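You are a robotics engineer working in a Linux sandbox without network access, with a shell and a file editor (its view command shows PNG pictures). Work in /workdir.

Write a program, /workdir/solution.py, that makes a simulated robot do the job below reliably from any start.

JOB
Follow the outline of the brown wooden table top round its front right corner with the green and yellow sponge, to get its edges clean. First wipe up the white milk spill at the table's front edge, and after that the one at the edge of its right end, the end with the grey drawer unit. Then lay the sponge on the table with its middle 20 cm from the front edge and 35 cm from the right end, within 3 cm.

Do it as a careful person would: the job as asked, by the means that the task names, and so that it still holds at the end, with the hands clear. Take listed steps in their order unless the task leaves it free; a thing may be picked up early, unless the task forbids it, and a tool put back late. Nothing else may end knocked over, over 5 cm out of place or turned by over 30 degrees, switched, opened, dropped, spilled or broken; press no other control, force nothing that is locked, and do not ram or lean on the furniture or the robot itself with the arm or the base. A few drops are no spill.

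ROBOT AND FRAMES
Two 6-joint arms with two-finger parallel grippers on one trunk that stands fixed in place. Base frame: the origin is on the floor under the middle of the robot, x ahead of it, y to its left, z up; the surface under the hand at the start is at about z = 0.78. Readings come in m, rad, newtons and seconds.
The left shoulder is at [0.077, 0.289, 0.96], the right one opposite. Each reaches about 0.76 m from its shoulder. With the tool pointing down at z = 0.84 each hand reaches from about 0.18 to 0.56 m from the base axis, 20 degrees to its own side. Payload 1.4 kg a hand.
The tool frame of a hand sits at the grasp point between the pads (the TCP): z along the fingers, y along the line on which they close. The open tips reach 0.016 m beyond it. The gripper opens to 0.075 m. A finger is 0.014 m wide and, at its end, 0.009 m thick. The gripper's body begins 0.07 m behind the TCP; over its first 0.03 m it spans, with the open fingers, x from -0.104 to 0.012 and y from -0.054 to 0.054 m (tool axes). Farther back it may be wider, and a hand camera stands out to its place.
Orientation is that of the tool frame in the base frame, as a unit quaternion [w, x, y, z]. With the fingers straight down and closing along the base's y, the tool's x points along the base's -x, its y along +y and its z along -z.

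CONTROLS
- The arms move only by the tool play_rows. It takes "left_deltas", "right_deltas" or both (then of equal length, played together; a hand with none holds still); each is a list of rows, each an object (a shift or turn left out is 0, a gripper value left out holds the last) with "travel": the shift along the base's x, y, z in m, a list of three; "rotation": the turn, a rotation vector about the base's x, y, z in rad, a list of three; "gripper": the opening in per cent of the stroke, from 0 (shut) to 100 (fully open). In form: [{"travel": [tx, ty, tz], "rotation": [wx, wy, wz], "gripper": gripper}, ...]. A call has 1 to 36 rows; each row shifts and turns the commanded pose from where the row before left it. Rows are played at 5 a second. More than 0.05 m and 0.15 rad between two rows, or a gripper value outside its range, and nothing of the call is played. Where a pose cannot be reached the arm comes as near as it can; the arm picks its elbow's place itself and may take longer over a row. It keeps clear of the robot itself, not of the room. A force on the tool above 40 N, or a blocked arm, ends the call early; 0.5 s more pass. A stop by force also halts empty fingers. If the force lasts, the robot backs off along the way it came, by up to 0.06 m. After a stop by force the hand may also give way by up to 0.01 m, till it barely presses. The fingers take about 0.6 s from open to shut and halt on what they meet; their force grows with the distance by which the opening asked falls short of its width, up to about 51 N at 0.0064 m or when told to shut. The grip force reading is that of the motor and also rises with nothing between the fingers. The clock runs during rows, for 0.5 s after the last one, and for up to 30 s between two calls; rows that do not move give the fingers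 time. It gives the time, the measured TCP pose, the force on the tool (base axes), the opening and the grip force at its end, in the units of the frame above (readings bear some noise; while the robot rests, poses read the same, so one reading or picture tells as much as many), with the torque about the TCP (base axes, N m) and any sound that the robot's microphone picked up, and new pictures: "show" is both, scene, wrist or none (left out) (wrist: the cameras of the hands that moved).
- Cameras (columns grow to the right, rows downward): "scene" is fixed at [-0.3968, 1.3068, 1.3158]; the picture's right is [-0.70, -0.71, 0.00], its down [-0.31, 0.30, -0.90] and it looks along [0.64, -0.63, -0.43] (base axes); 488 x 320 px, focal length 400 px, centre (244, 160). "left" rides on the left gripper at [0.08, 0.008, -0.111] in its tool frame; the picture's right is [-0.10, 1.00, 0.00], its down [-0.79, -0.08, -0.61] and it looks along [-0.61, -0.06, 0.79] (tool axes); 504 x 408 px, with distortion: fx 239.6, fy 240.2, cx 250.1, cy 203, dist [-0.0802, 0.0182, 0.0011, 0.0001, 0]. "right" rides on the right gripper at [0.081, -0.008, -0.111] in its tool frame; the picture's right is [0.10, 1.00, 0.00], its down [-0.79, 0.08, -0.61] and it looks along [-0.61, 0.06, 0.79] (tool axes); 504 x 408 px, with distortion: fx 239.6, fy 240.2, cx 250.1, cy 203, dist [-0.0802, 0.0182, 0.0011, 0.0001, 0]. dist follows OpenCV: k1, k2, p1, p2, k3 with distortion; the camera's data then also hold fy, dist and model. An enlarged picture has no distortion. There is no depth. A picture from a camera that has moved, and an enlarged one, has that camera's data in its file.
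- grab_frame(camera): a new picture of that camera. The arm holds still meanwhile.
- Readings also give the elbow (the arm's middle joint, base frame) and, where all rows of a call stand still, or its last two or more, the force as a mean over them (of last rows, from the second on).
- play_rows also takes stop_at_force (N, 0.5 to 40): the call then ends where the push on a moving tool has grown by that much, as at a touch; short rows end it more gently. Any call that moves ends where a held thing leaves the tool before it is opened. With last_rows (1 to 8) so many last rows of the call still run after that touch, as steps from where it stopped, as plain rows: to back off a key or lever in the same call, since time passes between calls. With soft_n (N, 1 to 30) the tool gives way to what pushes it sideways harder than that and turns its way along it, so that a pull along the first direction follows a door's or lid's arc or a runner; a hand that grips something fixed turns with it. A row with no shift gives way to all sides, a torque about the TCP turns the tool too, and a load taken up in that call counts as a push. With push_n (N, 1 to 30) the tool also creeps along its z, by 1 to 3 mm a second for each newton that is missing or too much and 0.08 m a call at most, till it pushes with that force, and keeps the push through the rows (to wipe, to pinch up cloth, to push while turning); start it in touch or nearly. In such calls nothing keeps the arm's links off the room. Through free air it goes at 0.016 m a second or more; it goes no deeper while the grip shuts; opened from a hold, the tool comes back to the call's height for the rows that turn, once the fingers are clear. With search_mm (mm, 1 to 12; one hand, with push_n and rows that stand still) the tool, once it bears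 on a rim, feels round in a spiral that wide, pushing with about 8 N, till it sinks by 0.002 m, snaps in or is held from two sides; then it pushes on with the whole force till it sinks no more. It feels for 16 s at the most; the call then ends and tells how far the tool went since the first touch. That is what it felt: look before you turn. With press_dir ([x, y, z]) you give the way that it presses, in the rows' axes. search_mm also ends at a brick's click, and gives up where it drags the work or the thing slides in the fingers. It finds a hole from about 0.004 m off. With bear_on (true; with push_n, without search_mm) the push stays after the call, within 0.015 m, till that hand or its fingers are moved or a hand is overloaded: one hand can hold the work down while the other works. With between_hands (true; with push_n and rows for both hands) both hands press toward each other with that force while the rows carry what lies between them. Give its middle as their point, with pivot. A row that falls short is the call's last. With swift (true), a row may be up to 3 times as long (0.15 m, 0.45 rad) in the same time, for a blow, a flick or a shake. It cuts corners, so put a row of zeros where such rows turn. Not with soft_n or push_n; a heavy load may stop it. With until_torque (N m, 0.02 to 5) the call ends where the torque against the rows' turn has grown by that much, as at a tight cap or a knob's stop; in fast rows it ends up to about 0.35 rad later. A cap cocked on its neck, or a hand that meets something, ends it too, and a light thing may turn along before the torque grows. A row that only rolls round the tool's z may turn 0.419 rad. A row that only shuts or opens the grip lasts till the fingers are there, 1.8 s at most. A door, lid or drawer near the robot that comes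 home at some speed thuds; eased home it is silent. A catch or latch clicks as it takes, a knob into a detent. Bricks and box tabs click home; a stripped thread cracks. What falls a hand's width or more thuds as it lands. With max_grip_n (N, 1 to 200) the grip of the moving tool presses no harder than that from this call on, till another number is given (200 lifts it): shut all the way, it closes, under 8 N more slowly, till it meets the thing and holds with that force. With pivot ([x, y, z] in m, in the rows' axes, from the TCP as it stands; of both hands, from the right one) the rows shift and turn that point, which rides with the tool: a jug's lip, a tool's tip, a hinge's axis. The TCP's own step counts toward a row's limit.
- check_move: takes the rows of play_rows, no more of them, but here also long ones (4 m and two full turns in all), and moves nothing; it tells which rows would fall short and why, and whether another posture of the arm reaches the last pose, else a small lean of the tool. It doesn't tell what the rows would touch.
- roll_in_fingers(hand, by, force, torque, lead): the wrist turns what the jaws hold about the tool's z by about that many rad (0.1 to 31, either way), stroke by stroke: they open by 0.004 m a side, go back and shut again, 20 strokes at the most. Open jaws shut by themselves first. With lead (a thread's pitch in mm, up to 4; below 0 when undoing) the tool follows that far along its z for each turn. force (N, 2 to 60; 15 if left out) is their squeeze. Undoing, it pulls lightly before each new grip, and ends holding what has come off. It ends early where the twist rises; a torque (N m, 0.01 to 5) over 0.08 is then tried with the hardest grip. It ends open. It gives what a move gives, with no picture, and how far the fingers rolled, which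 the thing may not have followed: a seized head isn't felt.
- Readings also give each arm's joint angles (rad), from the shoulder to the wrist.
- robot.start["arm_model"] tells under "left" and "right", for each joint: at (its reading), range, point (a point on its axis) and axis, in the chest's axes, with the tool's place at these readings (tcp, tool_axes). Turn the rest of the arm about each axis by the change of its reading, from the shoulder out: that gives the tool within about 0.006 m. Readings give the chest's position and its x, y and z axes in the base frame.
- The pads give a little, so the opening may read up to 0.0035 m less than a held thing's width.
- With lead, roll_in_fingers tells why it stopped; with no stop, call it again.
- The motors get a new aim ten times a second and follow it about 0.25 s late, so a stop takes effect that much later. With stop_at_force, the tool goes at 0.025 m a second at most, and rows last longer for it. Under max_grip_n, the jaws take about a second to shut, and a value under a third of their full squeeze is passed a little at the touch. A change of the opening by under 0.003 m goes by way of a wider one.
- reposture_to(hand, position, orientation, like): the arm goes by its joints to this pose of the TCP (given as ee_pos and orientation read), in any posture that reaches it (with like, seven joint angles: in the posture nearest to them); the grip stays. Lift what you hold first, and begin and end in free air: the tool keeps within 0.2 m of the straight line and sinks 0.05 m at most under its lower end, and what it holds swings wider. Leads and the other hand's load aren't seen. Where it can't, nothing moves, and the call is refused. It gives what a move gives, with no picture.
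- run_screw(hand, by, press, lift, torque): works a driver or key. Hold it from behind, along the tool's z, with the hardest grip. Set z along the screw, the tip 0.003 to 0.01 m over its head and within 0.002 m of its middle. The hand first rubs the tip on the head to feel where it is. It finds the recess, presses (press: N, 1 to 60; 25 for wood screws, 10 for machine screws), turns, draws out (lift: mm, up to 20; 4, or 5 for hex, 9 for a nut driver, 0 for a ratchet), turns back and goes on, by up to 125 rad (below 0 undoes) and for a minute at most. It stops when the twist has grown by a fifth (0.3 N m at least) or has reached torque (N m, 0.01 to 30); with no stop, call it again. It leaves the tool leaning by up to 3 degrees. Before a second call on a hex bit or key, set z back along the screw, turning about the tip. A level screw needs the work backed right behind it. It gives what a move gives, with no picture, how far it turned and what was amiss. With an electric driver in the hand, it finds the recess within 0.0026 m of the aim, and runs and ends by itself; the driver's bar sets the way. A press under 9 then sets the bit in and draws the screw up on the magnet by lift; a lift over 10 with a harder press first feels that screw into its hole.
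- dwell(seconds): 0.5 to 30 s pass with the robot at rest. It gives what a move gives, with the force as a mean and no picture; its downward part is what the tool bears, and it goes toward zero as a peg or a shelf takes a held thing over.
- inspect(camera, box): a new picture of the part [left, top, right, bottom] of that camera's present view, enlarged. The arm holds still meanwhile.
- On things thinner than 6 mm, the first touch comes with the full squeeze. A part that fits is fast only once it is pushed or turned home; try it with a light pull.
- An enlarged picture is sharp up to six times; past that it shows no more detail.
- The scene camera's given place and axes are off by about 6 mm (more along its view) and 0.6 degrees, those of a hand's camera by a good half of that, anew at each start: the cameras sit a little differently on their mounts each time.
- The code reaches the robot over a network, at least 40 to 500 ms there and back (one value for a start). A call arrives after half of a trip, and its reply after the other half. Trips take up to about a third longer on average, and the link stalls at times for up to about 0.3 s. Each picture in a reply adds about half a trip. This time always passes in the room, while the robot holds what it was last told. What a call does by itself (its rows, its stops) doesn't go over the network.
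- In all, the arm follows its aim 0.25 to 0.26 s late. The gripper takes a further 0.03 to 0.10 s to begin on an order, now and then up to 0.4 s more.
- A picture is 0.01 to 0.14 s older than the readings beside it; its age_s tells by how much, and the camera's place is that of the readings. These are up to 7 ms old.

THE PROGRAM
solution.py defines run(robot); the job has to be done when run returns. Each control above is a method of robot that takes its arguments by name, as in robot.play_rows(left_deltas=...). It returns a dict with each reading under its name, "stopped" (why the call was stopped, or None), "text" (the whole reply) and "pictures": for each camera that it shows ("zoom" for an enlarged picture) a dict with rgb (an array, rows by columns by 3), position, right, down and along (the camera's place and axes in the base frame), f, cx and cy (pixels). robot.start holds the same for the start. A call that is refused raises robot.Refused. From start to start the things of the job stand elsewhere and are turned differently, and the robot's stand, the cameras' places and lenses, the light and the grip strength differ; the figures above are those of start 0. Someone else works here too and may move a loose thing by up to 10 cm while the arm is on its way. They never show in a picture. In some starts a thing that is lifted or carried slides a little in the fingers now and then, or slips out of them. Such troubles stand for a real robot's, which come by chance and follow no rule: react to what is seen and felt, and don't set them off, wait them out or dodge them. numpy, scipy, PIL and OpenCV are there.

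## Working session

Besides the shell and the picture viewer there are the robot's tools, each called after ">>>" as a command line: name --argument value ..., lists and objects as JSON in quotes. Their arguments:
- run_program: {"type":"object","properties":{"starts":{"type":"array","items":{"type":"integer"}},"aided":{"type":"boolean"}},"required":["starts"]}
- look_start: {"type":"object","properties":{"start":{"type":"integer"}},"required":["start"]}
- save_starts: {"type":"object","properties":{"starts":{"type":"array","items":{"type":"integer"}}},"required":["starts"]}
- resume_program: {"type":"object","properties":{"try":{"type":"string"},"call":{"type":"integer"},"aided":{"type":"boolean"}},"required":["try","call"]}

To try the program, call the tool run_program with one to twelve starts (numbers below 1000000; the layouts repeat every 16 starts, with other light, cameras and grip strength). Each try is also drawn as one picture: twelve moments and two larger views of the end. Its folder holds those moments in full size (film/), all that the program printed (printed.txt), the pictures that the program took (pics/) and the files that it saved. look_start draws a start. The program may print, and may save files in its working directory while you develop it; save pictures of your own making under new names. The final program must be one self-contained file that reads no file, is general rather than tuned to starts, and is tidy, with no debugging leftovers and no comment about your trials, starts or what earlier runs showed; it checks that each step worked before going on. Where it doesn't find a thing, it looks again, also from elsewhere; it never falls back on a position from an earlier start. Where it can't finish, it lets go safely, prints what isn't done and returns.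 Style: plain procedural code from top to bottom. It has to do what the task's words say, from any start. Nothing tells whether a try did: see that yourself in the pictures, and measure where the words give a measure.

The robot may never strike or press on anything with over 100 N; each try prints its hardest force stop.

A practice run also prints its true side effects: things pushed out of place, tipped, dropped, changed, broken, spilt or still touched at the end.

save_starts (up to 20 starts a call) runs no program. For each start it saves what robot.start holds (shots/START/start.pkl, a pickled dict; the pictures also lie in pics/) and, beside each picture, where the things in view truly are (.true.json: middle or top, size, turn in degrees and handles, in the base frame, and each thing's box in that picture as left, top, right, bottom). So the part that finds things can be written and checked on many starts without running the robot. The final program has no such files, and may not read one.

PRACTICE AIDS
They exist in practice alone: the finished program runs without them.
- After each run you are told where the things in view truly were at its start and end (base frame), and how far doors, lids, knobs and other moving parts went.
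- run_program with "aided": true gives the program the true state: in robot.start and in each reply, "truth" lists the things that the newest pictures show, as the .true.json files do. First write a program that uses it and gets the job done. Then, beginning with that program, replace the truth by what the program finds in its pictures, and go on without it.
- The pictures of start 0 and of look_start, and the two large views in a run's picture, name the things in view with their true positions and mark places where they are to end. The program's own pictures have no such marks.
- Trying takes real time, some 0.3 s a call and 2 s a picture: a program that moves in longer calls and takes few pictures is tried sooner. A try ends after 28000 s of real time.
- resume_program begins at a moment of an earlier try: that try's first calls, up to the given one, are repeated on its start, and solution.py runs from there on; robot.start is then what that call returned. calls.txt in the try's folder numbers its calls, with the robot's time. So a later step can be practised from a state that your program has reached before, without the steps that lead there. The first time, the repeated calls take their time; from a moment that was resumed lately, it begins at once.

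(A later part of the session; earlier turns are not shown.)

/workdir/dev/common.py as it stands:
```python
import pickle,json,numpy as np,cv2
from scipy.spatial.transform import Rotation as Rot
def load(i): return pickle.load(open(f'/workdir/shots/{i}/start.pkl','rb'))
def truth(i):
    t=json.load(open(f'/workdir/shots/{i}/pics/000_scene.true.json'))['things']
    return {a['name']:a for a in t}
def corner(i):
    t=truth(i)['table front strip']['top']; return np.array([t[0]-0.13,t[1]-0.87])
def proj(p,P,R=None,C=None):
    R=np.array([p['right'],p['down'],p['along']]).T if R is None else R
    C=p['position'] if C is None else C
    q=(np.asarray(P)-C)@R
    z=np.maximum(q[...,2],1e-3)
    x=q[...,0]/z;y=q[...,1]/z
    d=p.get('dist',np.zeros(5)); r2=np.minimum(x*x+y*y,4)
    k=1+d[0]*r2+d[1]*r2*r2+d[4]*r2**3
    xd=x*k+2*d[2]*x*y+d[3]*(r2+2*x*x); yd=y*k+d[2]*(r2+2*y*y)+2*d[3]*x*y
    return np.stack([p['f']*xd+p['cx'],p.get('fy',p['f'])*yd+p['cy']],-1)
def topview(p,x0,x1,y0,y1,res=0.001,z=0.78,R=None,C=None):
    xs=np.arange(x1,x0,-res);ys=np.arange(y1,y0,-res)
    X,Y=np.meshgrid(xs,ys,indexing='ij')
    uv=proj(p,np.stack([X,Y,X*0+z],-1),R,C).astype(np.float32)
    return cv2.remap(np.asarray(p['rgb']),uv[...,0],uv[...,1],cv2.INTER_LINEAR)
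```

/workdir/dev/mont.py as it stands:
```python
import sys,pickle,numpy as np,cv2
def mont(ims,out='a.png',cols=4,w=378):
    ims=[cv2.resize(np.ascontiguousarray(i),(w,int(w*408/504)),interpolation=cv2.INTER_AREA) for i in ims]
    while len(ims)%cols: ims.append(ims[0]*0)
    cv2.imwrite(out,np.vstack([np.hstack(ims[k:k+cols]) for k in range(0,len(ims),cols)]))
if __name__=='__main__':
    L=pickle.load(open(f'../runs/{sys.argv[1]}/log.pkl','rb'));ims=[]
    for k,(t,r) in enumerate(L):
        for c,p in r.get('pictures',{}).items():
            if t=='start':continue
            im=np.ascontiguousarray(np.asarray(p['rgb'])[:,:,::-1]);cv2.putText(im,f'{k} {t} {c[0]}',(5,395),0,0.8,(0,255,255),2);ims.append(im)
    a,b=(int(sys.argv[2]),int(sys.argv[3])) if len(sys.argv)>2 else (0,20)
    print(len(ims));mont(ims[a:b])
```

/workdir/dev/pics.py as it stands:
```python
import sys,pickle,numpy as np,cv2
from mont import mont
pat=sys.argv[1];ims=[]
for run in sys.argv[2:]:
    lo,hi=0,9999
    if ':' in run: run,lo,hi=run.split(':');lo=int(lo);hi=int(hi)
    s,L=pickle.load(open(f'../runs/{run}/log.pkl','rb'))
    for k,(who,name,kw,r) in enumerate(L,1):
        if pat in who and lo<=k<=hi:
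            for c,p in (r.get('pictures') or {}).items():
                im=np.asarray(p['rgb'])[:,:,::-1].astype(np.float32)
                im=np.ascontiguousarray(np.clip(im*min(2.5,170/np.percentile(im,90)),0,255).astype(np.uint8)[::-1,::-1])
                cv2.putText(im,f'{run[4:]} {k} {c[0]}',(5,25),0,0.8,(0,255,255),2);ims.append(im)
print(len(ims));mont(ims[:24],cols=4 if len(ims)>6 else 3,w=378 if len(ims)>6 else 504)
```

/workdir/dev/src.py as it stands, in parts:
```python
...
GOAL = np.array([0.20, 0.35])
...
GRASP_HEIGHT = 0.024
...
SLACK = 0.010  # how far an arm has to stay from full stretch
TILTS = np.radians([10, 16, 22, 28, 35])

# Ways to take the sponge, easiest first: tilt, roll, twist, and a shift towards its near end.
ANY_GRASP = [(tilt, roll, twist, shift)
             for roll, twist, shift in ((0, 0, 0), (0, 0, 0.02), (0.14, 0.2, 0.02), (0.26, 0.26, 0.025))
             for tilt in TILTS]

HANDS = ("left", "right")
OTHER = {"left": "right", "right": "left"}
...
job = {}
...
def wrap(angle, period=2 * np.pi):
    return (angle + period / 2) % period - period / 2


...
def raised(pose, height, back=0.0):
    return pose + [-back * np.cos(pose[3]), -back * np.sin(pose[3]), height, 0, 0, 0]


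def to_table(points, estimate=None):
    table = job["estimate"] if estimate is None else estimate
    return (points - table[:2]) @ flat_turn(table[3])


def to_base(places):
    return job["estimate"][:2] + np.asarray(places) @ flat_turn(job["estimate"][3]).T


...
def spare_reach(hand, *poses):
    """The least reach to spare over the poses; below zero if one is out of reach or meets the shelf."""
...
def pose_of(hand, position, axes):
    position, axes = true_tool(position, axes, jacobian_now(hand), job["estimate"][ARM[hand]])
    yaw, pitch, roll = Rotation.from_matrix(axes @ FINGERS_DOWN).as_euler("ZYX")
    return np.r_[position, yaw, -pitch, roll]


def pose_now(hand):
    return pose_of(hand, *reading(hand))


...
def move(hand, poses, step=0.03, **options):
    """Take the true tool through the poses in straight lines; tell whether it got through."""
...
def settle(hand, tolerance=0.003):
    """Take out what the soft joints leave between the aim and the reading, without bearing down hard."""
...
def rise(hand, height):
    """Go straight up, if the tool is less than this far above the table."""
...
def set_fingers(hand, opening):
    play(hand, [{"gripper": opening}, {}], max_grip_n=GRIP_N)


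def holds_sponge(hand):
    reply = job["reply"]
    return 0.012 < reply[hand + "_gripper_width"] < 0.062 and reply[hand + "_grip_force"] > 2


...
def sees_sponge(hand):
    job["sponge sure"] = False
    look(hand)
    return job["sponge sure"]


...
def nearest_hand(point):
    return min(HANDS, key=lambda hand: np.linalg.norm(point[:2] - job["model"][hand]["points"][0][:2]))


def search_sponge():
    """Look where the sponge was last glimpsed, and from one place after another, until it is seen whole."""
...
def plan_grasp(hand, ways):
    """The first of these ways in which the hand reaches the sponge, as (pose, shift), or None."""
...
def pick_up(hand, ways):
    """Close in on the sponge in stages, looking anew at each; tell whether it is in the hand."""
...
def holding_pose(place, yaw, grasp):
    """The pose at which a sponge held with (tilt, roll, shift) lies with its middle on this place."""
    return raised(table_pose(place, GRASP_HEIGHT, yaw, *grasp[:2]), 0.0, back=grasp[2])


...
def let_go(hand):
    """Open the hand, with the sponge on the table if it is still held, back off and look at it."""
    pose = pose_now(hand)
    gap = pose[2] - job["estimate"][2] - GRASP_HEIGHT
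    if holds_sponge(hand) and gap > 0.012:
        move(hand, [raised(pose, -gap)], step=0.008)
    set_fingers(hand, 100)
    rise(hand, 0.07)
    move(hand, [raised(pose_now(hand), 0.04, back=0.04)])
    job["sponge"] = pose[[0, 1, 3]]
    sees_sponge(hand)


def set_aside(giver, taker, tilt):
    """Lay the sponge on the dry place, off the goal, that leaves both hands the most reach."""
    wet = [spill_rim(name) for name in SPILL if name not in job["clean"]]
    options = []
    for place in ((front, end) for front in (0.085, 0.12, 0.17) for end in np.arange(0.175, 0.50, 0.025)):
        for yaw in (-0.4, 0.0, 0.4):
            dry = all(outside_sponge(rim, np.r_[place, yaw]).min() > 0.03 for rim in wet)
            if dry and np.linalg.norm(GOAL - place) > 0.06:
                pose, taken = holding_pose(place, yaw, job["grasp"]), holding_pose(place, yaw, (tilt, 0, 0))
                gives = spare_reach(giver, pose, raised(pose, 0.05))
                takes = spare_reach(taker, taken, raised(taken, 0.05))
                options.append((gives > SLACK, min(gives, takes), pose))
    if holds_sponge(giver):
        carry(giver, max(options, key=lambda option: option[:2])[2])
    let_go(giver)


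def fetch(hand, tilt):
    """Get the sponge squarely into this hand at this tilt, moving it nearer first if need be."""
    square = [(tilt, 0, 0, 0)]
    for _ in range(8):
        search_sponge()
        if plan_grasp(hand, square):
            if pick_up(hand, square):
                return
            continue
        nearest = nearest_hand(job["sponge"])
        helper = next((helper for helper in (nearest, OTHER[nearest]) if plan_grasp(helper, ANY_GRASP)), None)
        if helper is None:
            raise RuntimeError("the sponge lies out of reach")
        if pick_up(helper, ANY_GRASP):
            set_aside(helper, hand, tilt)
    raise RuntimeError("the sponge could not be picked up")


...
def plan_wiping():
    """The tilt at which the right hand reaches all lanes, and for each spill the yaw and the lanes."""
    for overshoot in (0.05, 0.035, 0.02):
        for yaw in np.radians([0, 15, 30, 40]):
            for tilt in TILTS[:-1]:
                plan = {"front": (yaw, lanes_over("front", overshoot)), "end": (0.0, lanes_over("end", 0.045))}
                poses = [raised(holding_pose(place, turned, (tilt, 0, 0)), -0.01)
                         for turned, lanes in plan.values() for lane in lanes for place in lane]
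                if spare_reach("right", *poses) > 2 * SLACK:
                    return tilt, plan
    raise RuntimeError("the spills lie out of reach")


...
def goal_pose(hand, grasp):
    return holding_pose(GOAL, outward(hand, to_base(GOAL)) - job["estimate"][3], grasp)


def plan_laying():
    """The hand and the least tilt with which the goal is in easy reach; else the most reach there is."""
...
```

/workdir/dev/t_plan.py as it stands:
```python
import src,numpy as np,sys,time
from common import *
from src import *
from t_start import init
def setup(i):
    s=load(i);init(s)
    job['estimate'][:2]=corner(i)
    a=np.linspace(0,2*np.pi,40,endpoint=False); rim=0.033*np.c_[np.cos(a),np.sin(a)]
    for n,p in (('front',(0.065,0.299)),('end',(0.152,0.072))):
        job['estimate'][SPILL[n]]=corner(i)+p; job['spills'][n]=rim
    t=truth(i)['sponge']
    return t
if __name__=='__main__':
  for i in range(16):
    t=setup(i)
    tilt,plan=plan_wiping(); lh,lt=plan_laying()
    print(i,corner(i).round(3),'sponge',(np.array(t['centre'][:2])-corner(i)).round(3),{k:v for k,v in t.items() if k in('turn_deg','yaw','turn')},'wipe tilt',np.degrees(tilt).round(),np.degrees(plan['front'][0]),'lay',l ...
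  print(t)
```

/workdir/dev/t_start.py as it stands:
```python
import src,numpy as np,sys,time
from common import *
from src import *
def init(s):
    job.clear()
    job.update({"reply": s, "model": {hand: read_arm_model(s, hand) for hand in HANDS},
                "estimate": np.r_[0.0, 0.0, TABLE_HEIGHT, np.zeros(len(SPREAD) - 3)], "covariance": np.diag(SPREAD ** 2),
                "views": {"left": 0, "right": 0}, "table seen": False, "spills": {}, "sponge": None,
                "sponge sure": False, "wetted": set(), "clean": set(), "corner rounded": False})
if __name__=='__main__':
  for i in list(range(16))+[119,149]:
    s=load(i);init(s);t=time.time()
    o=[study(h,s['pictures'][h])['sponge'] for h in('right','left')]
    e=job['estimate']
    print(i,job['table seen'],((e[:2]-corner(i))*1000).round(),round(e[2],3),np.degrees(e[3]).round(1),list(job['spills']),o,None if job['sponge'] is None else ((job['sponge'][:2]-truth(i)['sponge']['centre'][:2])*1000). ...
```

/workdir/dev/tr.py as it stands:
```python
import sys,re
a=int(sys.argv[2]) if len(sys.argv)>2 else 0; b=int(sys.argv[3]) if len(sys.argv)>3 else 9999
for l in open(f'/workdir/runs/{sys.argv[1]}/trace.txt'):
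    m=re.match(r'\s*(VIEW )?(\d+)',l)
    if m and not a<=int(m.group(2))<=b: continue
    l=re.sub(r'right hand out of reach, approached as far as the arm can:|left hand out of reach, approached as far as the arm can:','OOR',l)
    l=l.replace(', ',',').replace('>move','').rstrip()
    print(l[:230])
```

```bash
cd /workdir/dev; python - <<'E'
import glob,numpy as np
A=np.vstack([np.loadtxt(f,ndmin=2) for f in glob.glob('/workdir/runs/016_*/stats.txt') if open(f).read()])
for t in sorted(set(A[:,0])):
    B=A[A[:,0]==t]; print(t,len(B),np.percentile(B[:,7],[0,10,50,90,100]).round(4),'moved',np.percentile(B[:,8],[50,90,95,100]))
print(A[A[:,8]>0.002])
E
python tr.py 014_start6 52 70; python pics.py "" 014_start6:55:72 014_start10:55:69
```

```text
10.0 123 [0.0046 0.0079 0.0103 0.0133 0.0168] moved [0.     0.     0.0009 0.017 ]
22.0 1 [0.0148 0.0148 0.0148 0.0148 0.0148] moved [0. 0. 0. 0.]
28.0 140 [0.0016 0.0039 0.0081 0.0123 0.0284] moved [0.      0.      0.00102 0.0022 ]
[[2.80e+01 2.40e-02 1.50e+01 3.43e-02 9.00e+00 3.14e-02 1.00e+00 3.80e-03
  2.20e-03 7.96e-01 8.12e-01]
 [1.00e+01 2.00e-02 7.00e+00 5.61e-02 4.20e+00 5.61e-02 1.00e+00 1.23e-02
  7.80e-03 8.16e-01 8.42e-01]
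 [1.00e+01 2.40e-02 1.00e+01 4.86e-02 6.20e+00 4.59e-02 1.00e+00 1.12e-02
  8.60e-03 8.18e-01 8.43e-01]
 [1.00e+01 2.00e-02 7.00e+00 5.65e-02 4.60e+00 5.65e-02 1.00e+00 1.18e-02
  1.70e-02 7.96e-01 8.12e-01]
 [1.00e+01 2.40e-02 1.00e+01 5.05e-02 6.60e+00 4.77e-02 1.00e+00 1.10e-02
  1.00e-02 8.12e-01 8.40e-01]]
   VIEW 53 left 0.2s table [0.3792,-0.2706,0.7816,0.0021] sp True ([0.4714,0.1258,0.0056],[0.093,0.3962]) true [0.472,0.129,0.796] 0.812
54 71.4 wipe_spills>fetch>pick_up l 5 err [5,-2,4] p [0.4719,0.1308,0.8103] F [-1.3,0.1,1.2] w 0.0753 0.1
55 72.2 wipe_spills>fetch>pick_up>settle l 1 err [0,0,-2] p [0.4663,0.1323,0.8043] F [1.0,-1.7,1.1] w 0.0753 0.1
   VIEW 57 left 0.2s table [0.3792,-0.2706,0.7804,0.0006] sp True ([0.471,0.126,-0.0014],[0.0921,0.3966]) true [0.472,0.129,0.796] 0.812
58 77.7 wipe_spills>fetch>pick_up>set_fingers l 2 err [-1,-1,-2] p [0.4653,0.1317,0.8038] F [-6.6,2.8,1.9] w 0.0404 9.4
59 82.2 wipe_spills>fetch>set_aside>carry>rise l 2 err [-4,2,-15] p [0.461,0.1334,0.817] F [0.0,-0.1,-1.6] w 0.038 8.6
60 83.0 wipe_spills>fetch>set_aside>carry>rise>settle l 1 err [-1,-1,-1] p [0.4639,0.131,0.8312] F [-5.4,2.7,-2.8] w 0.038 9.2
61 84.7 wipe_spills>fetch>set_aside>carry l 5 err [1,-4,2] p [0.4588,0.1316,0.8341] F [0.3,0.4,-2.1] w 0.038 9.2
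62 85.5 wipe_spills>fetch>set_aside>carry>settle l 1 err [2,0,1] p [0.4592,0.1355,0.8333] F [4.5,-1.9,-1.3] w 0.038 9.0
63 86.9 wipe_spills>fetch>set_aside>carry l 4 err [2,0,13] p [0.4599,0.1355,0.8189] F [-3.8,0.8,1.6] w 0.038 9.8
64 87.8 wipe_spills>fetch>set_aside>let_go l 1 err [0,1,8] p [0.4604,0.1364,0.8144] F [-0.5,-0.5,0.4] w 0.038 9.3
65 89.0 wipe_spills>fetch>set_aside>let_go>set_fingers l 2 err [1,1,9] p [0.4608,0.137,0.8145] F [1.1,-0.7,0.8] w 0.0749 0.0
66 90.4 wipe_spills>fetch>set_aside>let_go>rise l 4 err [-2,2,-2] p [0.4584,0.1387,0.8502] F [1.9,-1.4,-2.9] w 0.0749 0.1
67 91.5 wipe_spills>fetch>set_aside>let_go l 2 err [3,2,5] p [0.4252,0.1249,0.8955] F [8.4,-3.1,1.1] w 0.0749 0.1
   VIEW 69 left 0.1s table [0.3792,-0.2709,0.7804,-0.0001] sp False ([0.4664,0.1297,0.408],[0.0871,0.4006]) true [0.442,0.115,0.856] 0.884
70 95.9 wipe_spills>fetch>search_sponge>look_from l 11 err [1,4,5] p [0.3802,0.1737,0.9456] F [3.8,-2.4,0.4] w 0.0749 0.0
END table [0.3783,-0.2714,0.78,-0.0019] {'front': [0.0653,0.2988],'end': [0.1515,0.073]}
END left [0.5,0.1,0.1,-1.5,1.0,2.3] [-0.3,-2.1,0.5,3.2,1.0,3.7]
END right [-0.3,0.2,0.0,-0.2,0.4,-0.9] [-1.5,1.9,1.1,-1.8,-2.3,1.2]
5
```

View /workdir/dev/a.png

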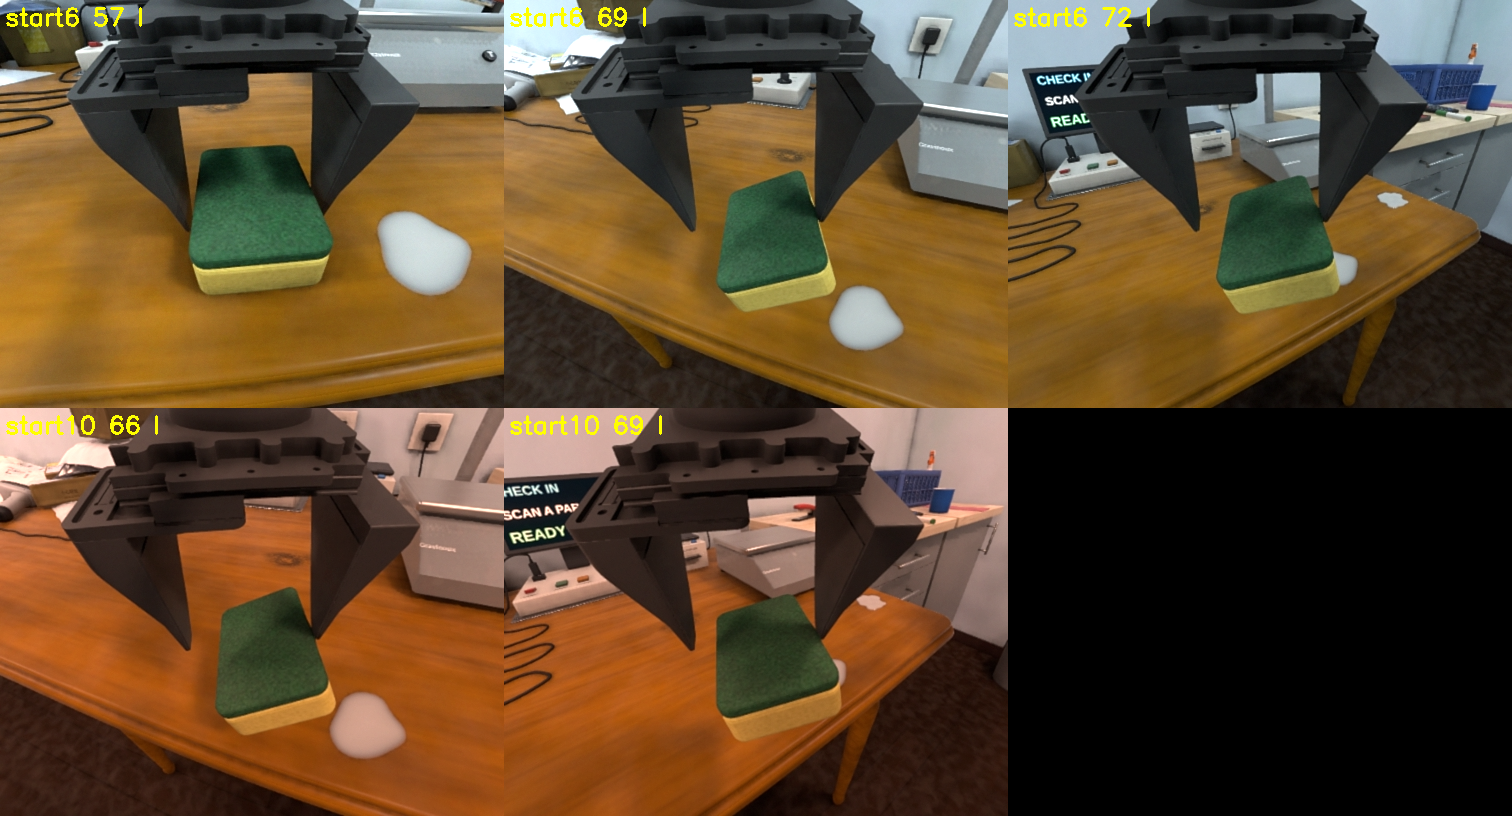

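```bash
cd /workdir/dev; cp src.py src_v1.py; python - <<'E'
s=open('src.py').read()
def rep(a,b):
    global s
    assert s.count(a)==1,(s.count(a),a)
    s=s.replace(a,b)
rep('''TILTS = np.radians([10, 16, 22, 28, 35])

# Ways to take the sponge, easiest first: tilt, roll, twist, and a shift towards its near end.
ANY_GRASP = [(tilt, roll, twist, shift)
             for roll, twist, shift in ((0, 0, 0), (0, 0, 0.02), (0.14, 0.2, 0.02), (0.26, 0.26, 0.025))
             for tilt in TILTS]
''','''TILTS = np.radians([28, 22, 35, 16, 10])  # in order of preference
# Ways to stretch for a far sponge, mildest first: roll, twist, and a shift towards its near end.
STRETCHES = ((0, 0, 0), (0, 0, 0.02), (0.14, 0.2, 0.02), (0.26, 0.26, 0.025))
''')
rep('''    """Open the hand, with the sponge on the table if it is still held, back off and look at it."""
    pose = pose_now(hand)
    gap = pose[2] - job["estimate"][2] - GRASP_HEIGHT
    if holds_sponge(hand) and gap > 0.012:
        move(hand, [raised(pose, -gap)], step=0.008)
    set_fingers(hand, 100)
    rise(hand, 0.07)
    move(hand, [raised(pose_now(hand), 0.04, back=0.04)])
    job["sponge"] = pose[[0, 1, 3]]
    sees_sponge(hand)
''','''    """Open the hand, with the sponge on the table if it is still held, and see that it stays there."""
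    pose, held = pose_of(hand, *job["aim"][hand]), holds_sponge(hand)
    pose[2] = job["estimate"][2] + GRASP_HEIGHT
    for attempt in range(4):
        if held:
            move(hand, [pose], step=0.01)
            settle(hand)
        if attempt:
            set_fingers(hand, 60)  # foam that has caught on a fingertip comes free after a light squeeze
        set_fingers(hand, 100)
        rise(hand, 0.085)
        job["sponge"] = pose[[0, 1, 3]]
        if sees_sponge(hand) or not held:
            return
''')
rep('''        nearest = nearest_hand(job["sponge"])
        helper = next((helper for helper in (nearest, OTHER[nearest]) if plan_grasp(helper, ANY_GRASP)), None)
        if helper is None:
            raise RuntimeError("the sponge lies out of reach")
        if pick_up(helper, ANY_GRASP):
            set_aside(helper, hand, tilt)
''','''        helper, ways = plan_helper(hand)
        if pick_up(helper, ways):
            set_aside(helper, hand, tilt)
''')
rep('''def fetch(hand, tilt):
''','''def plan_helper(taker):
    """The hand that reaches the sponge with the least stretch, and its ways to take it."""
    for stretch in STRETCHES:
        ways = [(tilt, *stretch) for tilt in TILTS]
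        for helper in (taker, OTHER[taker]):
            if plan_grasp(helper, ways):
                return helper, ways
    raise RuntimeError("the sponge lies out of reach")


def fetch(hand, tilt):
''')
rep('for tilt in TILTS[:-1]:','for tilt in TILTS[TILTS < 0.5]:')
open('src.py','w').write(s)
E
cat > t_hop.py <<'E'
import src,numpy as np,sys
from t_plan import *
from multiprocessing import Pool
def fake():
    def pick(hand,ways):
        p=plan_grasp(hand,ways); job['grasp']=(p[0][4],p[0][5],p[1]); job['tw']=wrap(job['sponge'][2]-p[0][3],np.pi)
        H.append(f"{hand[0]}{np.degrees(p[0][4]):.0f}"+('' if not p[1] else f"*{STRETCHES.index(ways[0][1:])}")); return True
    def carry(hand,pose):
        g=raised(pose,0,back=-job['grasp'][2]); job['sponge']=np.r_[g[:2],g[3]]+NOISE*rng.normal(size=3)*[1,1,15]; H.append(str(to_table(g[:2]).round(2).tolist()).replace(' ','')); return True
    src.pick_up=pick; src.carry=carry; src.let_go=lambda h:None; src.search_sponge=lambda:None; src.holds_sponge=lambda h:True
H=[];NOISE=0;rng=np.random.default_rng(0)
def one(a):
    global NOISE,rng
    i,k=a; rng=np.random.default_rng(i*1000+k); NOISE=0.004 if k else 0
    t=setup(i);fake();H.clear()
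    c=np.array(t['corners'])[:,:2]; d=c[0]-c[1]; e=c[1]-c[2]
    d=d if np.linalg.norm(d)>np.linalg.norm(e) else e
    job['sponge']=np.r_[t['centre'][:2],np.arctan2(d[1],d[0])]
    if k:
        while True:
            an=rng.uniform(0,6.28);r=rng.uniform(0.05,0.1); n=job['sponge']+[r*np.cos(an),r*np.sin(an),rng.uniform(-0.4,0.4)]
            if to_table(n[:2])[0]>0.04: break
        job['sponge']=n
    s0=np.r_[to_table(job['sponge'][:2]),wrap(job['sponge'][2],np.pi)].round(2).tolist()
    try:
        tilt,plan=plan_wiping(); fetch('right',tilt); H.append('|wipe %.0f|'%np.degrees(plan['front'][0])); job['clean']={'front'}
        lh,lt=plan_laying(); set_aside('right',lh,lt); job['clean']={'front','end'}; fetch(lh,lt)
        H.append('spare %.3f'%spare_reach(lh,goal_pose(lh,job['grasp'])))
    except RuntimeError as e: H.append('FAIL '+str(e))
    return i,k,s0,' '.join(H)
if __name__=='__main__':
    n=int(sys.argv[1])
    with Pool() as p:
        for r in p.map(one,[(i,k) for i in range(16) for k in range(n)]):
            if r[1]==0 or 'FAIL' in r[3] or '*' in r[3] or r[3].count('[')>3: print(*r)
E
nproc; time python t_hop.py 1
```

```text
2
0 0 [0.06, 0.57, 0.37] l28 [0.12,0.4] r28 |wipe 0| [0.09,0.32] l28 spare 0.106
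1 0 [0.11, 0.48, -1.47] l28 [0.09,0.2] r28 |wipe 0| [0.09,0.27] l28 spare 0.087
2 0 [0.15, 0.53, -0.62] l28 [0.09,0.2] r28 |wipe 0| [0.09,0.27] l28 spare 0.042
3 0 [0.08, 0.45, -0.7] l28 [0.09,0.2] r28 |wipe 40| [0.09,0.22] l28 spare 0.060
4 0 [0.2, 0.49, 0.4] l28 [0.09,0.2] r28 |wipe 0| [0.09,0.27] l28 spare 0.087
5 0 [0.24, 0.35, -0.98] l28 [0.09,0.2] r28 |wipe 0| [0.09,0.27] l28 spare 0.087
6 0 [0.18, 0.38, -0.91] l28 [0.09,0.2] r28 |wipe 0| [0.09,0.27] l28 spare 0.042
7 0 [0.12, 0.5, -0.87] l28 [0.09,0.2] r28 |wipe 0| [0.09,0.27] l28 spare 0.131
8 0 [0.15, 0.53, 1.48] l28 [0.09,0.2] r28 |wipe 40| [0.09,0.22] l28 spare 0.060
9 0 [0.19, 0.55, 0.34] l28 [0.09,0.2] r28 |wipe 0| [0.09,0.27] l28 spare 0.087
10 0 [0.22, 0.47, -0.27] l28 [0.09,0.4] r28 |wipe 0| [0.09,0.3] l35 spare 0.050
11 0 [0.16, 0.45, 0.02] l28 [0.09,0.2] r28 |wipe 0| [0.09,0.27] l28 spare 0.131
12 0 [0.16, 0.44, -1.53] l28 [0.09,0.2] r28 |wipe 0| [0.09,0.27] l28 spare 0.131
13 0 [0.06, 0.47, -1.45] l28 [0.09,0.2] r28 |wipe 0| [0.09,0.22] l28 spare 0.106
14 0 [0.06, 0.56, -0.61] l28 [0.09,0.4] r28 |wipe 0| [0.09,0.3] l35 spare 0.050
15 0 [0.2, 0.52, -0.27] l28 [0.09,0.2] r28 |wipe 0| [0.09,0.22] l28 spare 0.106
real	0m46.065s
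user	1m25.053s
sys	0m0.207s
```

```bash
cd /workdir/dev; python - <<'E'
s=open('src.py').read()
def rep(a,b):
    global s
    assert s.count(a)==1,(s.count(a),a)
    s=s.replace(a,b)
rep('''    """Lay the sponge on the dry place, off the goal, that leaves both hands the most reach."""''',
'''    """Lay the sponge on a dry place in good reach of both hands, near the goal but off it."""''')
rep('''            if dry and np.linalg.norm(GOAL - place) > 0.06:
''','''            distance = np.linalg.norm(GOAL - place)
            if dry and distance > 0.07:
''')
rep('''options.append((gives > SLACK, min(gives, takes), pose))''','''options.append((gives > SLACK, min(gives, takes, 3 * SLACK), -distance, -abs(yaw), pose))''')
rep('''carry(giver, max(options, key=lambda option: option[:2])[2])''','''carry(giver, max(options, key=lambda option: option[:-1])[-1])''')
rep('np.arange(0.175, 0.50, 0.025)','np.arange(0.20, 0.50, 0.025)')
open('src.py','w').write(s)
E
time python t_hop.py 8
```

```text
0 0 [0.06, 0.57, 0.37] l28 [0.12,0.4] r28 |wipe 0| [0.12,0.35] l28 spare 0.106
1 0 [0.11, 0.48, -1.47] l28 [0.17,0.25] r28 |wipe 0| [0.12,0.35] l28 spare 0.087
2 0 [0.15, 0.53, -0.62] l28 [0.09,0.2] r28 |wipe 0| [0.12,0.3] l28 spare 0.042
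3 0 [0.08, 0.45, -0.7] l28 [0.12,0.2] r28 |wipe 40| [0.09,0.3] l28 spare 0.060
4 0 [0.2, 0.49, 0.4] l28 [0.17,0.25] r28 |wipe 0| [0.12,0.35] l28 spare 0.087
5 0 [0.24, 0.35, -0.98] l28 [0.17,0.25] r28 |wipe 0| [0.12,0.35] l28 spare 0.087
5 4 [0.3, 0.39, -1.26] l28*2 [0.17,0.25] r28 |wipe 0| [0.12,0.35] l28 spare 0.087
5 6 [0.28, 0.3, -0.99] l35*1 [0.17,0.25] r28 |wipe 0| [0.12,0.35] l28 spare 0.087
5 7 [0.28, 0.33, -1.29] l28*2 [0.17,0.25] r28 |wipe 0| [0.12,0.35] l28 spare 0.087
6 0 [0.18, 0.38, -0.91] l28 [0.09,0.2] r28 |wipe 0| [0.12,0.3] l28 spare 0.042
7 0 [0.12, 0.5, -0.87] l28 [0.12,0.4] r28 |wipe 0| [0.12,0.35] l28 spare 0.131
8 0 [0.15, 0.53, 1.48] l28 [0.12,0.2] r28 |wipe 40| [0.09,0.3] l28 spare 0.060
8 2 [0.24, 0.53, 1.29] l28*2 [0.12,0.2] r28 |wipe 40| [0.09,0.3] l28 spare 0.060
8 5 [0.23, 0.5, 1.52] l28*2 [0.12,0.2] r28 |wipe 40| [0.09,0.3] l28 spare 0.060
8 6 [0.2, 0.54, -1.38] l28*2 [0.09,0.2] r28 |wipe 40| [0.09,0.3] l28 spare 0.060
9 0 [0.19, 0.55, 0.34] l28 [0.17,0.25] r28 |wipe 0| [0.12,0.35] l28 spare 0.087
10 0 [0.22, 0.47, -0.27] l28 [0.09,0.4] r28 |wipe 0| [0.12,0.35] l35 spare 0.050
11 0 [0.16, 0.45, 0.02] l28 [0.12,0.4] r28 |wipe 0| [0.12,0.35] l28 spare 0.131
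12 0 [0.16, 0.44, -1.53] l28 [0.12,0.4] r28 |wipe 0| [0.12,0.35] l28 spare 0.131
13 0 [0.06, 0.47, -1.45] l28 [0.17,0.25] r28 |wipe 0| [0.12,0.3] l28 spare 0.106
14 0 [0.06, 0.56, -0.61] l28 [0.09,0.4] r28 |wipe 0| [0.12,0.35] l35 spare 0.050
15 0 [0.2, 0.52, -0.27] l28 [0.17,0.25] r28 |wipe 0| [0.12,0.3] l28 spare 0.106
real	5m38.524s
user	10m39.475s
sys	0m0.256s
```

```bash
cd /workdir/dev; cat > hook.py <<'E'

def tr(hand):
    r=job['robot'].grab_frame(camera=hand)
    t=[a for a in r['truth'] if a['name']=='sponge']
    return np.r_[t[0]['centre'],t[0]['top_z']] if t else np.full(4,np.nan)
def harness():
    global settle,sees_sponge
    rng=np.random.default_rng(int(abs(job['estimate'][:2].sum())*1e7))
    hand='left';out=open('stats.txt','w')
    settle0,sees0=settle,sees_sponge
    for k in range(20):
        mode=rng.choice(['hang','hang','settle','stretch'])
        si=int(rng.integers(1,4)) if mode=='stretch' else 0
        tilt=np.radians(rng.choice([28,35])) if mode=='stretch' else np.radians(10)
        search_sponge()
        ways=[(tilt,*STRETCHES[si])]+[(t,0,0,0) for t in TILTS]
        before=tr(hand)
        if not pick_up(hand,ways): print(mode,si,'nopick',file=out,flush=True);continue
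        w=job['reply'][hand+'_gripper_width'];z0=pose_now(hand)[2];a=tr(hand)
        place=(0.085,0.46);ok=carry(hand,holding_pose(place,rng.uniform(-0.5,0.4),job['grasp']))
        log=[]
        def sees(h):
            r=sees0(h);t=tr(h);log.append((r,float(t[3])));return r
        sees_sponge=sees
        if mode=='hang':
            n=[0]
            def st(h,tol=0.003):
                n[0]+=1
                if n[0]>1: settle0(h,tol)
            settle=st
        let_go(hand)
        settle,sees_sponge=settle0,sees0
        b=tr(hand)
        print(mode,si,np.degrees(job['grasp'][:2]).round().tolist(),w,'pushed',((a-before)[:2]*1000).round().tolist(),int(ok),'miss',((b[:2]-to_base(place))*1000).round().tolist(),log,file=out,flush=True)
wipe_spills=harness
lay_sponge=lambda:None
E
cat src.py hook.py > ../solution.py
```

```text
(no output)
```

>>> run_program --starts '[6,10,14,9,2,1,4,13]' --aided true

```text
start 6: the program ran to its end; ended at 193 s after 151 calls; force stops 0; side effects: sponge was laid on the spill, not wiped over it; picture: runs/017_start6/film.png
truly, at the start (base frame, m): sponge middle [0.56, 0.115, 0.796]; table front strip top [0.507, 0.6, 0.78], turned -90.0 degrees; parcel scale tare button middle [0.676, -0.2, 0.844], slid to -0.0 (shut 0.0, open 0.002)
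truly, at the end (base frame, m): sponge middle [0.548, 0.117, 0.813]; table front strip top [0.507, 0.6, 0.78], turned -90.0 degrees
truly, parts that move: parcel scale tare button slides from 0 (shut) to 2 (open) mm: -0 at the start, -0 to -0 on the way, -0 at the end
stopped: the sponge was not found
not done: wiping up the spill at the front; wiping up the spill at the end; following the outline round the corner; laying the sponge in its place

start 10: the program ran to its end; ended at 591 s after 594 calls; force stops 0; side effects: sponge was laid on the spill, not wiped over it; picture: runs/017_start10/film.png
truly, at the start (base frame, m): sponge middle [0.598, 0.152, 0.796]; table front strip top [0.507, 0.55, 0.78], turned -90.0 degrees
truly, at the end (base frame, m): sponge middle [0.469, 0.144, 0.796]; table front strip top [0.507, 0.55, 0.78], turned -90.0 degrees
truly, parts that move: parcel scale tare button slides from 0 (shut) to 2 (open) mm: -0 at the start, -0 to -0 on the way, -0 at the end; undo key slides from 0 (shut) to 3 (open) mm: -0 at the start, -0 to -0 on the way, -0 at the end; mode dial turns from -40 (shut) to 40 (open) degrees: -40 at the start, -40 to -40 on the way, -40 at the end; terminal power switch turns from -12 (shut) to 12 (open) degrees: 12 at the start, 12 to 12 on the way, 12 at the end; print key slides from 0 (shut) to 3 (open) mm: -0 at the start, -0 to -0 on the way, -0 at the end
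not done: wiping up the spill at the front; wiping up the spill at the end; following the outline round the corner; laying the sponge in its place

start 14: the program ran to its end; ended at 591 s after 493 calls; force stops 0; side effects: sponge was laid on the spill, not wiped over it; picture: runs/017_start14/film.png
truly, at the start (base frame, m): sponge middle [0.435, 0.237, 0.796]; table front strip top [0.507, 0.55, 0.78], turned -90.0 degrees
truly, at the end (base frame, m): sponge middle [0.457, 0.152, 0.813]; table front strip top [0.507, 0.55, 0.78], turned -90.0 degrees
truly, parts that move: parcel scale tare button slides from 0 (shut) to 2 (open) mm: -0 at the start, -0 to -0 on the way, -0 at the end
stopped: the sponge was not found
not done: wiping up the spill at the front; wiping up the spill at the end; following the outline round the corner; laying the sponge in its place

start 9: the program ran to its end; ended at 162 s after 154 calls; force stops 0; side effects: sponge was laid on the spill, not wiped over it; picture: runs/017_start9/film.png
truly, at the start (base frame, m): sponge middle [0.513, 0.282, 0.796]; table front strip top [0.457, 0.6, 0.78], turned -90.0 degrees
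truly, at the end (base frame, m): sponge middle [0.399, 0.196, 0.813]; table front strip top [0.457, 0.6, 0.78], turned -90.0 degrees
truly, parts that move: parcel scale tare button slides from 0 (shut) to 2 (open) mm: -0 at the start, -0 to -0 on the way, -0 at the end; undo key slides from 0 (shut) to 3 (open) mm: -0 at the start, -0 to -0 on the way, -0 at the end; print key slides from 0 (shut) to 3 (open) mm: -0 at the start, -0 to -0 on the way, -0 at the end; mode dial turns from -40 (shut) to 40 (open) degrees: -40 at the start, -40 to -40 on the way, -40 at the end
stopped: the sponge was not found
not done: wiping up the spill at the front; wiping up the spill at the end; following the outline round the corner; laying the sponge in its place

start 2: the program ran to its end; ended at 122 s after 93 calls; force stops 0; side effects: sponge was laid on the spill, not wiped over it; picture: runs/017_start2/film.png
truly, at the start (base frame, m): sponge middle [0.523, 0.257, 0.796]; table front strip top [0.507, 0.6, 0.78], turned -90.0 degrees
truly, at the end (base frame, m): sponge middle [0.509, 0.262, 0.813]; table front strip top [0.507, 0.6, 0.78], turned -90.0 degrees
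truly, parts that move: parcel scale tare button slides from 0 (shut) to 2 (open) mm: -0 at the start, -0 to -0 on the way, -0 at the end
stopped: the sponge was not found
not done: wiping up the spill at the front; wiping up the spill at the end; following the outline round the corner; laying the sponge in its place

start 1: the program ran to its end; ended at 299 s after 297 calls; force stops 0; side effects: sponge is still touched; sponge was laid on the spill, not wiped over it; picture: runs/017_start1/film.png
truly, at the start (base frame, m): sponge middle [0.439, 0.214, 0.796]; table front strip top [0.457, 0.6, 0.78], turned -90.0 degrees; parcel scale tare button middle [0.626, -0.2, 0.844], slid to -0.0 (shut 0.0, open 0.002)
truly, at the end (base frame, m): sponge middle [0.296, 0.413, 0.961]; table front strip top [0.457, 0.6, 0.78], turned -90.0 degrees
truly, parts that move: parcel scale tare button slides from 0 (shut) to 2 (open) mm: -0 at the start, -0 to -0 on the way, -0 at the end
stopped: the sponge was not found
not done: wiping up the spill at the front; wiping up the spill at the end; following the outline round the corner; laying the sponge in its place

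start 4: the program ran to its end; ended at 604 s after 595 calls; force stops 0; side effects: sponge was laid on the spill, not wiped over it; picture: runs/017_start4/film.png
truly, at the start (base frame, m): sponge middle [0.524, 0.223, 0.796]; table front strip top [0.457, 0.6, 0.78], turned -90.0 degrees; parcel scale tare button middle [0.626, -0.2, 0.844], slid to -0.0 (shut 0.0, open 0.002)
truly, at the end (base frame, m): sponge middle [0.414, 0.194, 0.796]; table front strip top [0.457, 0.6, 0.78], turned -90.0 degrees
truly, parts that move: parcel scale tare button slides from 0 (shut) to 2 (open) mm: -0 at the start, -0 to -0 on the way, -0 at the end; undo key slides from 0 (shut) to 3 (open) mm: -0 at the start, -0 to -0 on the way, -0 at the end; mode dial turns from -40 (shut) to 40 (open) degrees: -40 at the start, -40 to -40 on the way, -40 at the end; print key slides from 0 (shut) to 3 (open) mm: -0 at the start, -0 to -0 on the way, -0 at the end
not done: wiping up the spill at the front; wiping up the spill at the end; following the outline round the corner; laying the sponge in its place

start 13: the program ran to its end; ended at 147 s after 125 calls; force stops 0; side effects: sponge was laid on the spill, not wiped over it; picture: runs/017_start13/film.png
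truly, at the start (base frame, m): sponge middle [0.392, 0.25, 0.796]; table front strip top [0.457, 0.65, 0.78], turned -90.0 degrees; parcel scale tare button middle [0.626, -0.15, 0.844], slid to -0.0 (shut 0.0, open 0.002)
truly, at the end (base frame, m): sponge middle [0.398, 0.224, 0.813]; table front strip top [0.457, 0.65, 0.78], turned -90.0 degrees
truly, parts that move: parcel scale tare button slides from 0 (shut) to 2 (open) mm: -0 at the start, -0 to -0 on the way, -0 at the end
stopped: the sponge was not found
not done: wiping up the spill at the front; wiping up the spill at the end; following the outline round the corner; laying the sponge in its place
```

```bash
cd /workdir/runs; for d in 017_*; do echo == $d; cat $d/stats.txt; done
```

```text
== 017_start1
stretch 1 [35.0, 0.0] 0.0312 pushed [2.0, -1.0] 1 miss [29.0, -19.0] [(True, 0.812)]
hang 0 [10.0, 0.0] 0.0394 pushed [0.0, 0.0] 1 miss [21.0, -13.0] [(True, 0.812)]
hang 0 [10.0, 0.0] 0.0365 pushed [0.0, -1.0] 1 miss [27.0, -14.0] [(True, 0.812)]
hang 0 [10.0, 0.0] 0.0369 pushed [0.0, -1.0] 1 miss [23.0, -16.0] [(True, 0.812)]
settle 0 [10.0, 0.0] 0.0341 pushed [0.0, -1.0] 1 miss [21.0, -12.0] [(True, 0.812)]
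settle 0 [10.0, 0.0] 0.0394 pushed [1.0, 0.0] 1 miss [22.0, -13.0] [(True, 0.812)]
hang 0 [10.0, 0.0] 0.0393 pushed [-1.0, 1.0] 1 miss [25.0, -14.0] [(True, 0.812)]
settle 0 [10.0, 0.0] 0.0384 pushed [0.0, 0.0] 1 miss [22.0, -14.0] [(True, 0.812)]
stretch 3 nopick
== 017_start10
hang 0 [28.0, 0.0] 0.0331 pushed [1.0, 0.0] 1 miss [6.0, -1.0] [(True, 0.812)]
hang 0 [10.0, 0.0] 0.0392 pushed [0.0, 2.0] 1 miss [15.0, -6.0] [(True, 0.812)]
hang 0 [10.0, 0.0] 0.0389 pushed [0.0, 1.0] 1 miss [12.0, -5.0] [(True, 0.812)]
hang 0 [10.0, 0.0] 0.0363 pushed [0.0, -1.0] 1 miss [18.0, -3.0] [(True, 0.812)]
hang 0 [10.0, 0.0] 0.0387 pushed [1.0, 0.0] 1 miss [15.0, -1.0] [(True, 0.812)]
hang 0 [10.0, 0.0] 0.0349 pushed [0.0, -1.0] 1 miss [11.0, -3.0] [(True, 0.812)]
settle 0 [10.0, 0.0] 0.0367 pushed [0.0, 0.0] 1 miss [10.0, -2.0] [(True, 0.812)]
hang 0 [10.0, 0.0] 0.0365 pushed [0.0, 0.0] 1 miss [16.0, -4.0] [(True, 0.812)]
hang 0 [10.0, 0.0] 0.0392 pushed [0.0, 1.0] 1 miss [13.0, -4.0] [(True, 0.812)]
settle 0 [10.0, 0.0] 0.0403 pushed [1.0, 1.0] 1 miss [14.0, -3.0] [(True, 0.812)]
settle 0 [10.0, 0.0] 0.0387 pushed [0.0, 0.0] 1 miss [11.0, -3.0] [(True, 0.812)]
settle 0 [10.0, 0.0] 0.0399 pushed [0.0, 2.0] 1 miss [21.0, -17.0] [(True, 0.812)]
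hang 0 [10.0, 0.0] 0.0394 pushed [-1.0, 3.0] 1 miss [14.0, -1.0] [(True, 0.812)]
hang 0 [10.0, 0.0] 0.0397 pushed [0.0, 1.0] 1 miss [18.0, 3.0] [(False, 0.852), (True, 0.812)]
settle 0 [10.0, 0.0] 0.0376 pushed [0.0, 0.0] 1 miss [12.0, -4.0] [(True, 0.812)]
hang 0 [10.0, 0.0] 0.0391 pushed [0.0, 1.0] 1 miss [14.0, -6.0] [(True, 0.812)]
stretch 3 nopick
hang 0 [10.0, 0.0] 0.0388 pushed [0.0, 0.0] 1 miss [14.0, -7.0] [(True, 0.812)]
hang 0 [10.0, 0.0] 0.0391 pushed [0.0, 0.0] 1 miss [15.0, -6.0] [(True, 0.812)]
hang 0 [10.0, 0.0] 0.039 pushed [0.0, 0.0] 1 miss [16.0, -6.0] [(True, 0.812)]
== 017_start13
hang 0 [10.0, 0.0] 0.0402 pushed [2.0, 0.0] 1 miss [15.0, -6.0] [(True, 0.812)]
stretch 3 nopick
== 017_start14
stretch 1 [35.0, 0.0] 0.0353 pushed [2.0, 0.0] 1 miss [21.0, -6.0] [(True, 0.812)]
hang 0 [10.0, 0.0] 0.0358 pushed [0.0, 0.0] 1 miss [15.0, -5.0] [(True, 0.812)]
hang 0 [10.0, 0.0] 0.0415 pushed [-1.0, 0.0] 1 miss [20.0, -8.0] [(True, 0.812)]
hang 0 [10.0, 0.0] 0.0379 pushed [-1.0, 0.0] 1 miss [20.0, -5.0] [(True, 0.812)]
settle 0 [10.0, 0.0] 0.0413 pushed [0.0, 0.0] 1 miss [18.0, -4.0] [(True, 0.812)]
settle 0 [10.0, 0.0] 0.0389 pushed [0.0, 0.0] 1 miss [17.0, -4.0] [(True, 0.812)]
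hang 0 [10.0, 0.0] 0.0397 pushed [0.0, -1.0] 1 miss [20.0, -6.0] [(True, 0.812)]
settle 0 [10.0, 0.0] 0.0397 pushed [1.0, 1.0] 1 miss [16.0, -5.0] [(True, 0.812)]
hang 0 [10.0, 0.0] 0.0384 pushed [0.0, 1.0] 1 miss [17.0, -4.0] [(True, 0.812)]
stretch 2 [35.0, -8.0] 0.035 pushed [1.0, -4.0] 1 miss [17.0, -1.0] [(True, 0.812)]
settle 0 [10.0, 0.0] 0.0393 pushed [0.0, 1.0] 1 miss [15.0, -3.0] [(True, 0.812)]
hang 0 [10.0, 0.0] 0.0398 pushed [0.0, 0.0] 1 miss [21.0, -6.0] [(True, 0.812)]
hang 0 [10.0, 0.0] 0.0402 pushed [1.0, 2.0] 1 miss [17.0, -4.0] [(True, 0.812)]
hang 0 [10.0, 0.0] 0.0396 pushed [1.0, 2.0] 1 miss [20.0, -5.0] [(True, 0.812)]
stretch 2 nopick
== 017_start2
stretch 2 nopick
== 017_start4
hang 0 [10.0, 0.0] 0.0408 pushed [0.0, 2.0] 1 miss [10.0, 3.0] [(True, 0.812)]
hang 0 [10.0, 0.0] 0.041 pushed [1.0, 2.0] 1 miss [12.0, -3.0] [(True, 0.812)]
hang 0 [10.0, 0.0] 0.0406 pushed [0.0, -1.0] 1 miss [9.0, 2.0] [(True, 0.812)]
settle 0 [10.0, 0.0] 0.0409 pushed [0.0, 1.0] 1 miss [9.0, 1.0] [(True, 0.812)]
hang 0 [10.0, 0.0] 0.0408 pushed [0.0, 2.0] 1 miss [13.0, -0.0] [(True, 0.812)]
stretch 1 [35.0, 0.0] 0.0345 pushed [1.0, 0.0] 1 miss [9.0, 0.0] [(True, 0.812)]
hang 0 [10.0, 0.0] 0.0412 pushed [0.0, 1.0] 1 miss [10.0, 1.0] [(True, 0.812)]
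hang 0 [10.0, 0.0] 0.0395 pushed [0.0, 0.0] 1 miss [9.0, -1.0] [(True, 0.812)]
settle 0 [10.0, 0.0] 0.039 pushed [0.0, 1.0] 1 miss [4.0, 4.0] [(True, 0.812)]
settle 0 [10.0, 0.0] 0.0372 pushed [0.0, 0.0] 1 miss [8.0, 0.0] [(True, 0.812)]
settle 0 [10.0, 0.0] 0.0394 pushed [0.0, 1.0] 1 miss [7.0, -0.0] [(True, 0.812)]
settle 0 [10.0, 0.0] 0.0389 pushed [0.0, 1.0] 1 miss [5.0, -0.0] [(True, 0.812)]
stretch 1 [28.0, 0.0] 0.035 pushed [2.0, 1.0] 1 miss [9.0, -1.0] [(True, 0.812)]
settle 0 [10.0, 0.0] 0.0408 pushed [0.0, 0.0] 1 miss [6.0, 2.0] [(True, 0.812)]
stretch 1 [28.0, 0.0] 0.0365 pushed [1.0, 0.0] 1 miss [6.0, 3.0] [(True, 0.812)]
hang 0 [10.0, 0.0] 0.0394 pushed [-1.0, 1.0] 1 miss [12.0, -1.0] [(True, 0.812)]
settle 0 [10.0, 0.0] 0.0405 pushed [0.0, 1.0] 1 miss [9.0, 3.0] [(True, 0.812)]
hang 0 [10.0, 0.0] 0.0407 pushed [0.0, 2.0] 1 miss [9.0, -0.0] [(True, 0.812)]
hang 0 [10.0, 0.0] 0.039 pushed [-1.0, 0.0] 1 miss [7.0, -0.0] [(True, 0.812)]
settle 0 [10.0, 0.0] 0.0389 pushed [1.0, 1.0] 1 miss [5.0, 2.0] [(True, 0.812)]
== 017_start6
stretch 2 nopick
hang 0 nopick
== 017_start9
hang 0 [10.0, 0.0] 0.0385 pushed [0.0, 1.0] 1 miss [9.0, 7.0] [(True, 0.812)]
settle 0 [10.0, 0.0] 0.0396 pushed [-1.0, 1.0] 1 miss [11.0, 6.0] [(True, 0.812)]
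stretch 2 nopick
```

```bash
cd /workdir/runs; cat 017_start2/calls.txt | sed -n 18,50p | cut -c1-200; ls 017_start2/pics | tr '\n' ' '; cat ../dev/mont.py
```

```text
18 25.0 s grab_frame
19 26.3 s play_rows
20 28.4 s play_rows
21 29.6 s dwell
22 29.8 s grab_frame
23 31.7 s play_rows
24 32.6 s play_rows
25 33.8 s dwell
26 34.0 s grab_frame
27 36.4 s play_rows
28 37.3 s play_rows
29 38.2 s play_rows
30 39.1 s play_rows
31 40.4 s dwell
32 40.6 s grab_frame
33 42.4 s play_rows
34 43.3 s play_rows
35 45.4 s play_rows
36 46.6 s dwell
37 46.8 s grab_frame
38 48.3 s play_rows
39 49.5 s dwell
40 49.7 s grab_frame
41 51.7 s play_rows
42 52.9 s dwell
43 53.3 s grab_frame
44 55.1 s play_rows
45 56.4 s dwell
46 56.6 s grab_frame
47 58.5 s play_rows
48 59.7 s dwell
49 59.9 s grab_frame
50 61.7 s play_rows
000_left.json 000_left.png 000_right.json 000_right.png 000_scene.json 000_scene.png 004_right.json 004_right.png 008_right.json 008_right.png 011_right.json 011_right.png 016_left.json 016_left.png 020_left.json 020_left.png 021_left.json 021_left.png 026_left.json 026_left.png 031_left.json 031_left.png 038_left.json 038_left.png 044_left.json 044_left.png 047_left.json 047_left.png 051_left.json 051_left.png 054_left.json 054_left.png 058_left.json 058_left.png 061_left.json 061_left.png 065_left.json 065_left.png 068_left.json 068_left.png 072_left.json 072_left.png 075_left.json 075_left.png 079_left.json 079_left.png 084_right.json 084_right.png 089_left.json 089_left.png 092_left.json 092_left.png 097_right.json 097_right.png 102_left.json 102_left.png 106_left.json 106_left.png 109_left.json 109_left.png import sys,pickle,numpy as np,cv2
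def mont(ims,out='a.png',cols=4,w=378):
    ims=[cv2.resize(np.ascontiguousarray(i),(w,int(w*408/504)),interpolation=cv2.INTER_AREA) for i in ims]
    while len(ims)%cols: ims.append(ims[0]*0)
    cv2.imwrite(out,np.vstack([np.hstack(ims[k:k+cols]) for k in range(0,len(ims),cols)]))
if __name__=='__main__':
    L=pickle.load(open(f'../runs/{sys.argv[1]}/log.pkl','rb'));ims=[]
    for k,(t,r) in enumerate(L):
        for c,p in r.get('pictures',{}).items():
            if t=='start':continue
            im=np.ascontiguousarray(np.asarray(p['rgb'])[:,:,::-1]);cv2.putText(im,f'{k} {t} {c[0]}',(5,395),0,0.8,(0,255,255),2);ims.append(im)
    a,b=(int(sys.argv[2]),int(sys.argv[3])) if len(sys.argv)>2 else (0,20)
    print(len(ims));mont(ims[a:b])
```

```bash
cd /workdir/dev; cat > rp.py <<'E'
import sys,glob,cv2,numpy as np
from mont import mont
ims=[]
for a in sys.argv[1:]:
    run,lo,hi=a.split(':')
    fs=[f for f in sorted(glob.glob(f'../runs/{run}/pics/*t.png'))]
    for f in fs[int(lo):int(hi) if hi else None]:
        im=cv2.imread(f).astype(np.float32)
        im=np.ascontiguousarray(np.clip(im*min(2.5,170/np.percentile(im,90)),0,255).astype(np.uint8)[::-1,::-1])
        cv2.putText(im,run[4:]+' '+f.split('/')[-1][:5],(5,25),0,0.8,(0,255,255),2);ims.append(im)
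mont(ims,cols=4 if len(ims)>6 else 3,w=378 if len(ims)>6 else 504)
E
python rp.py 017_start2:8:12 017_start6:8:16 017_start13:14:22
```

```text
(no output)
```

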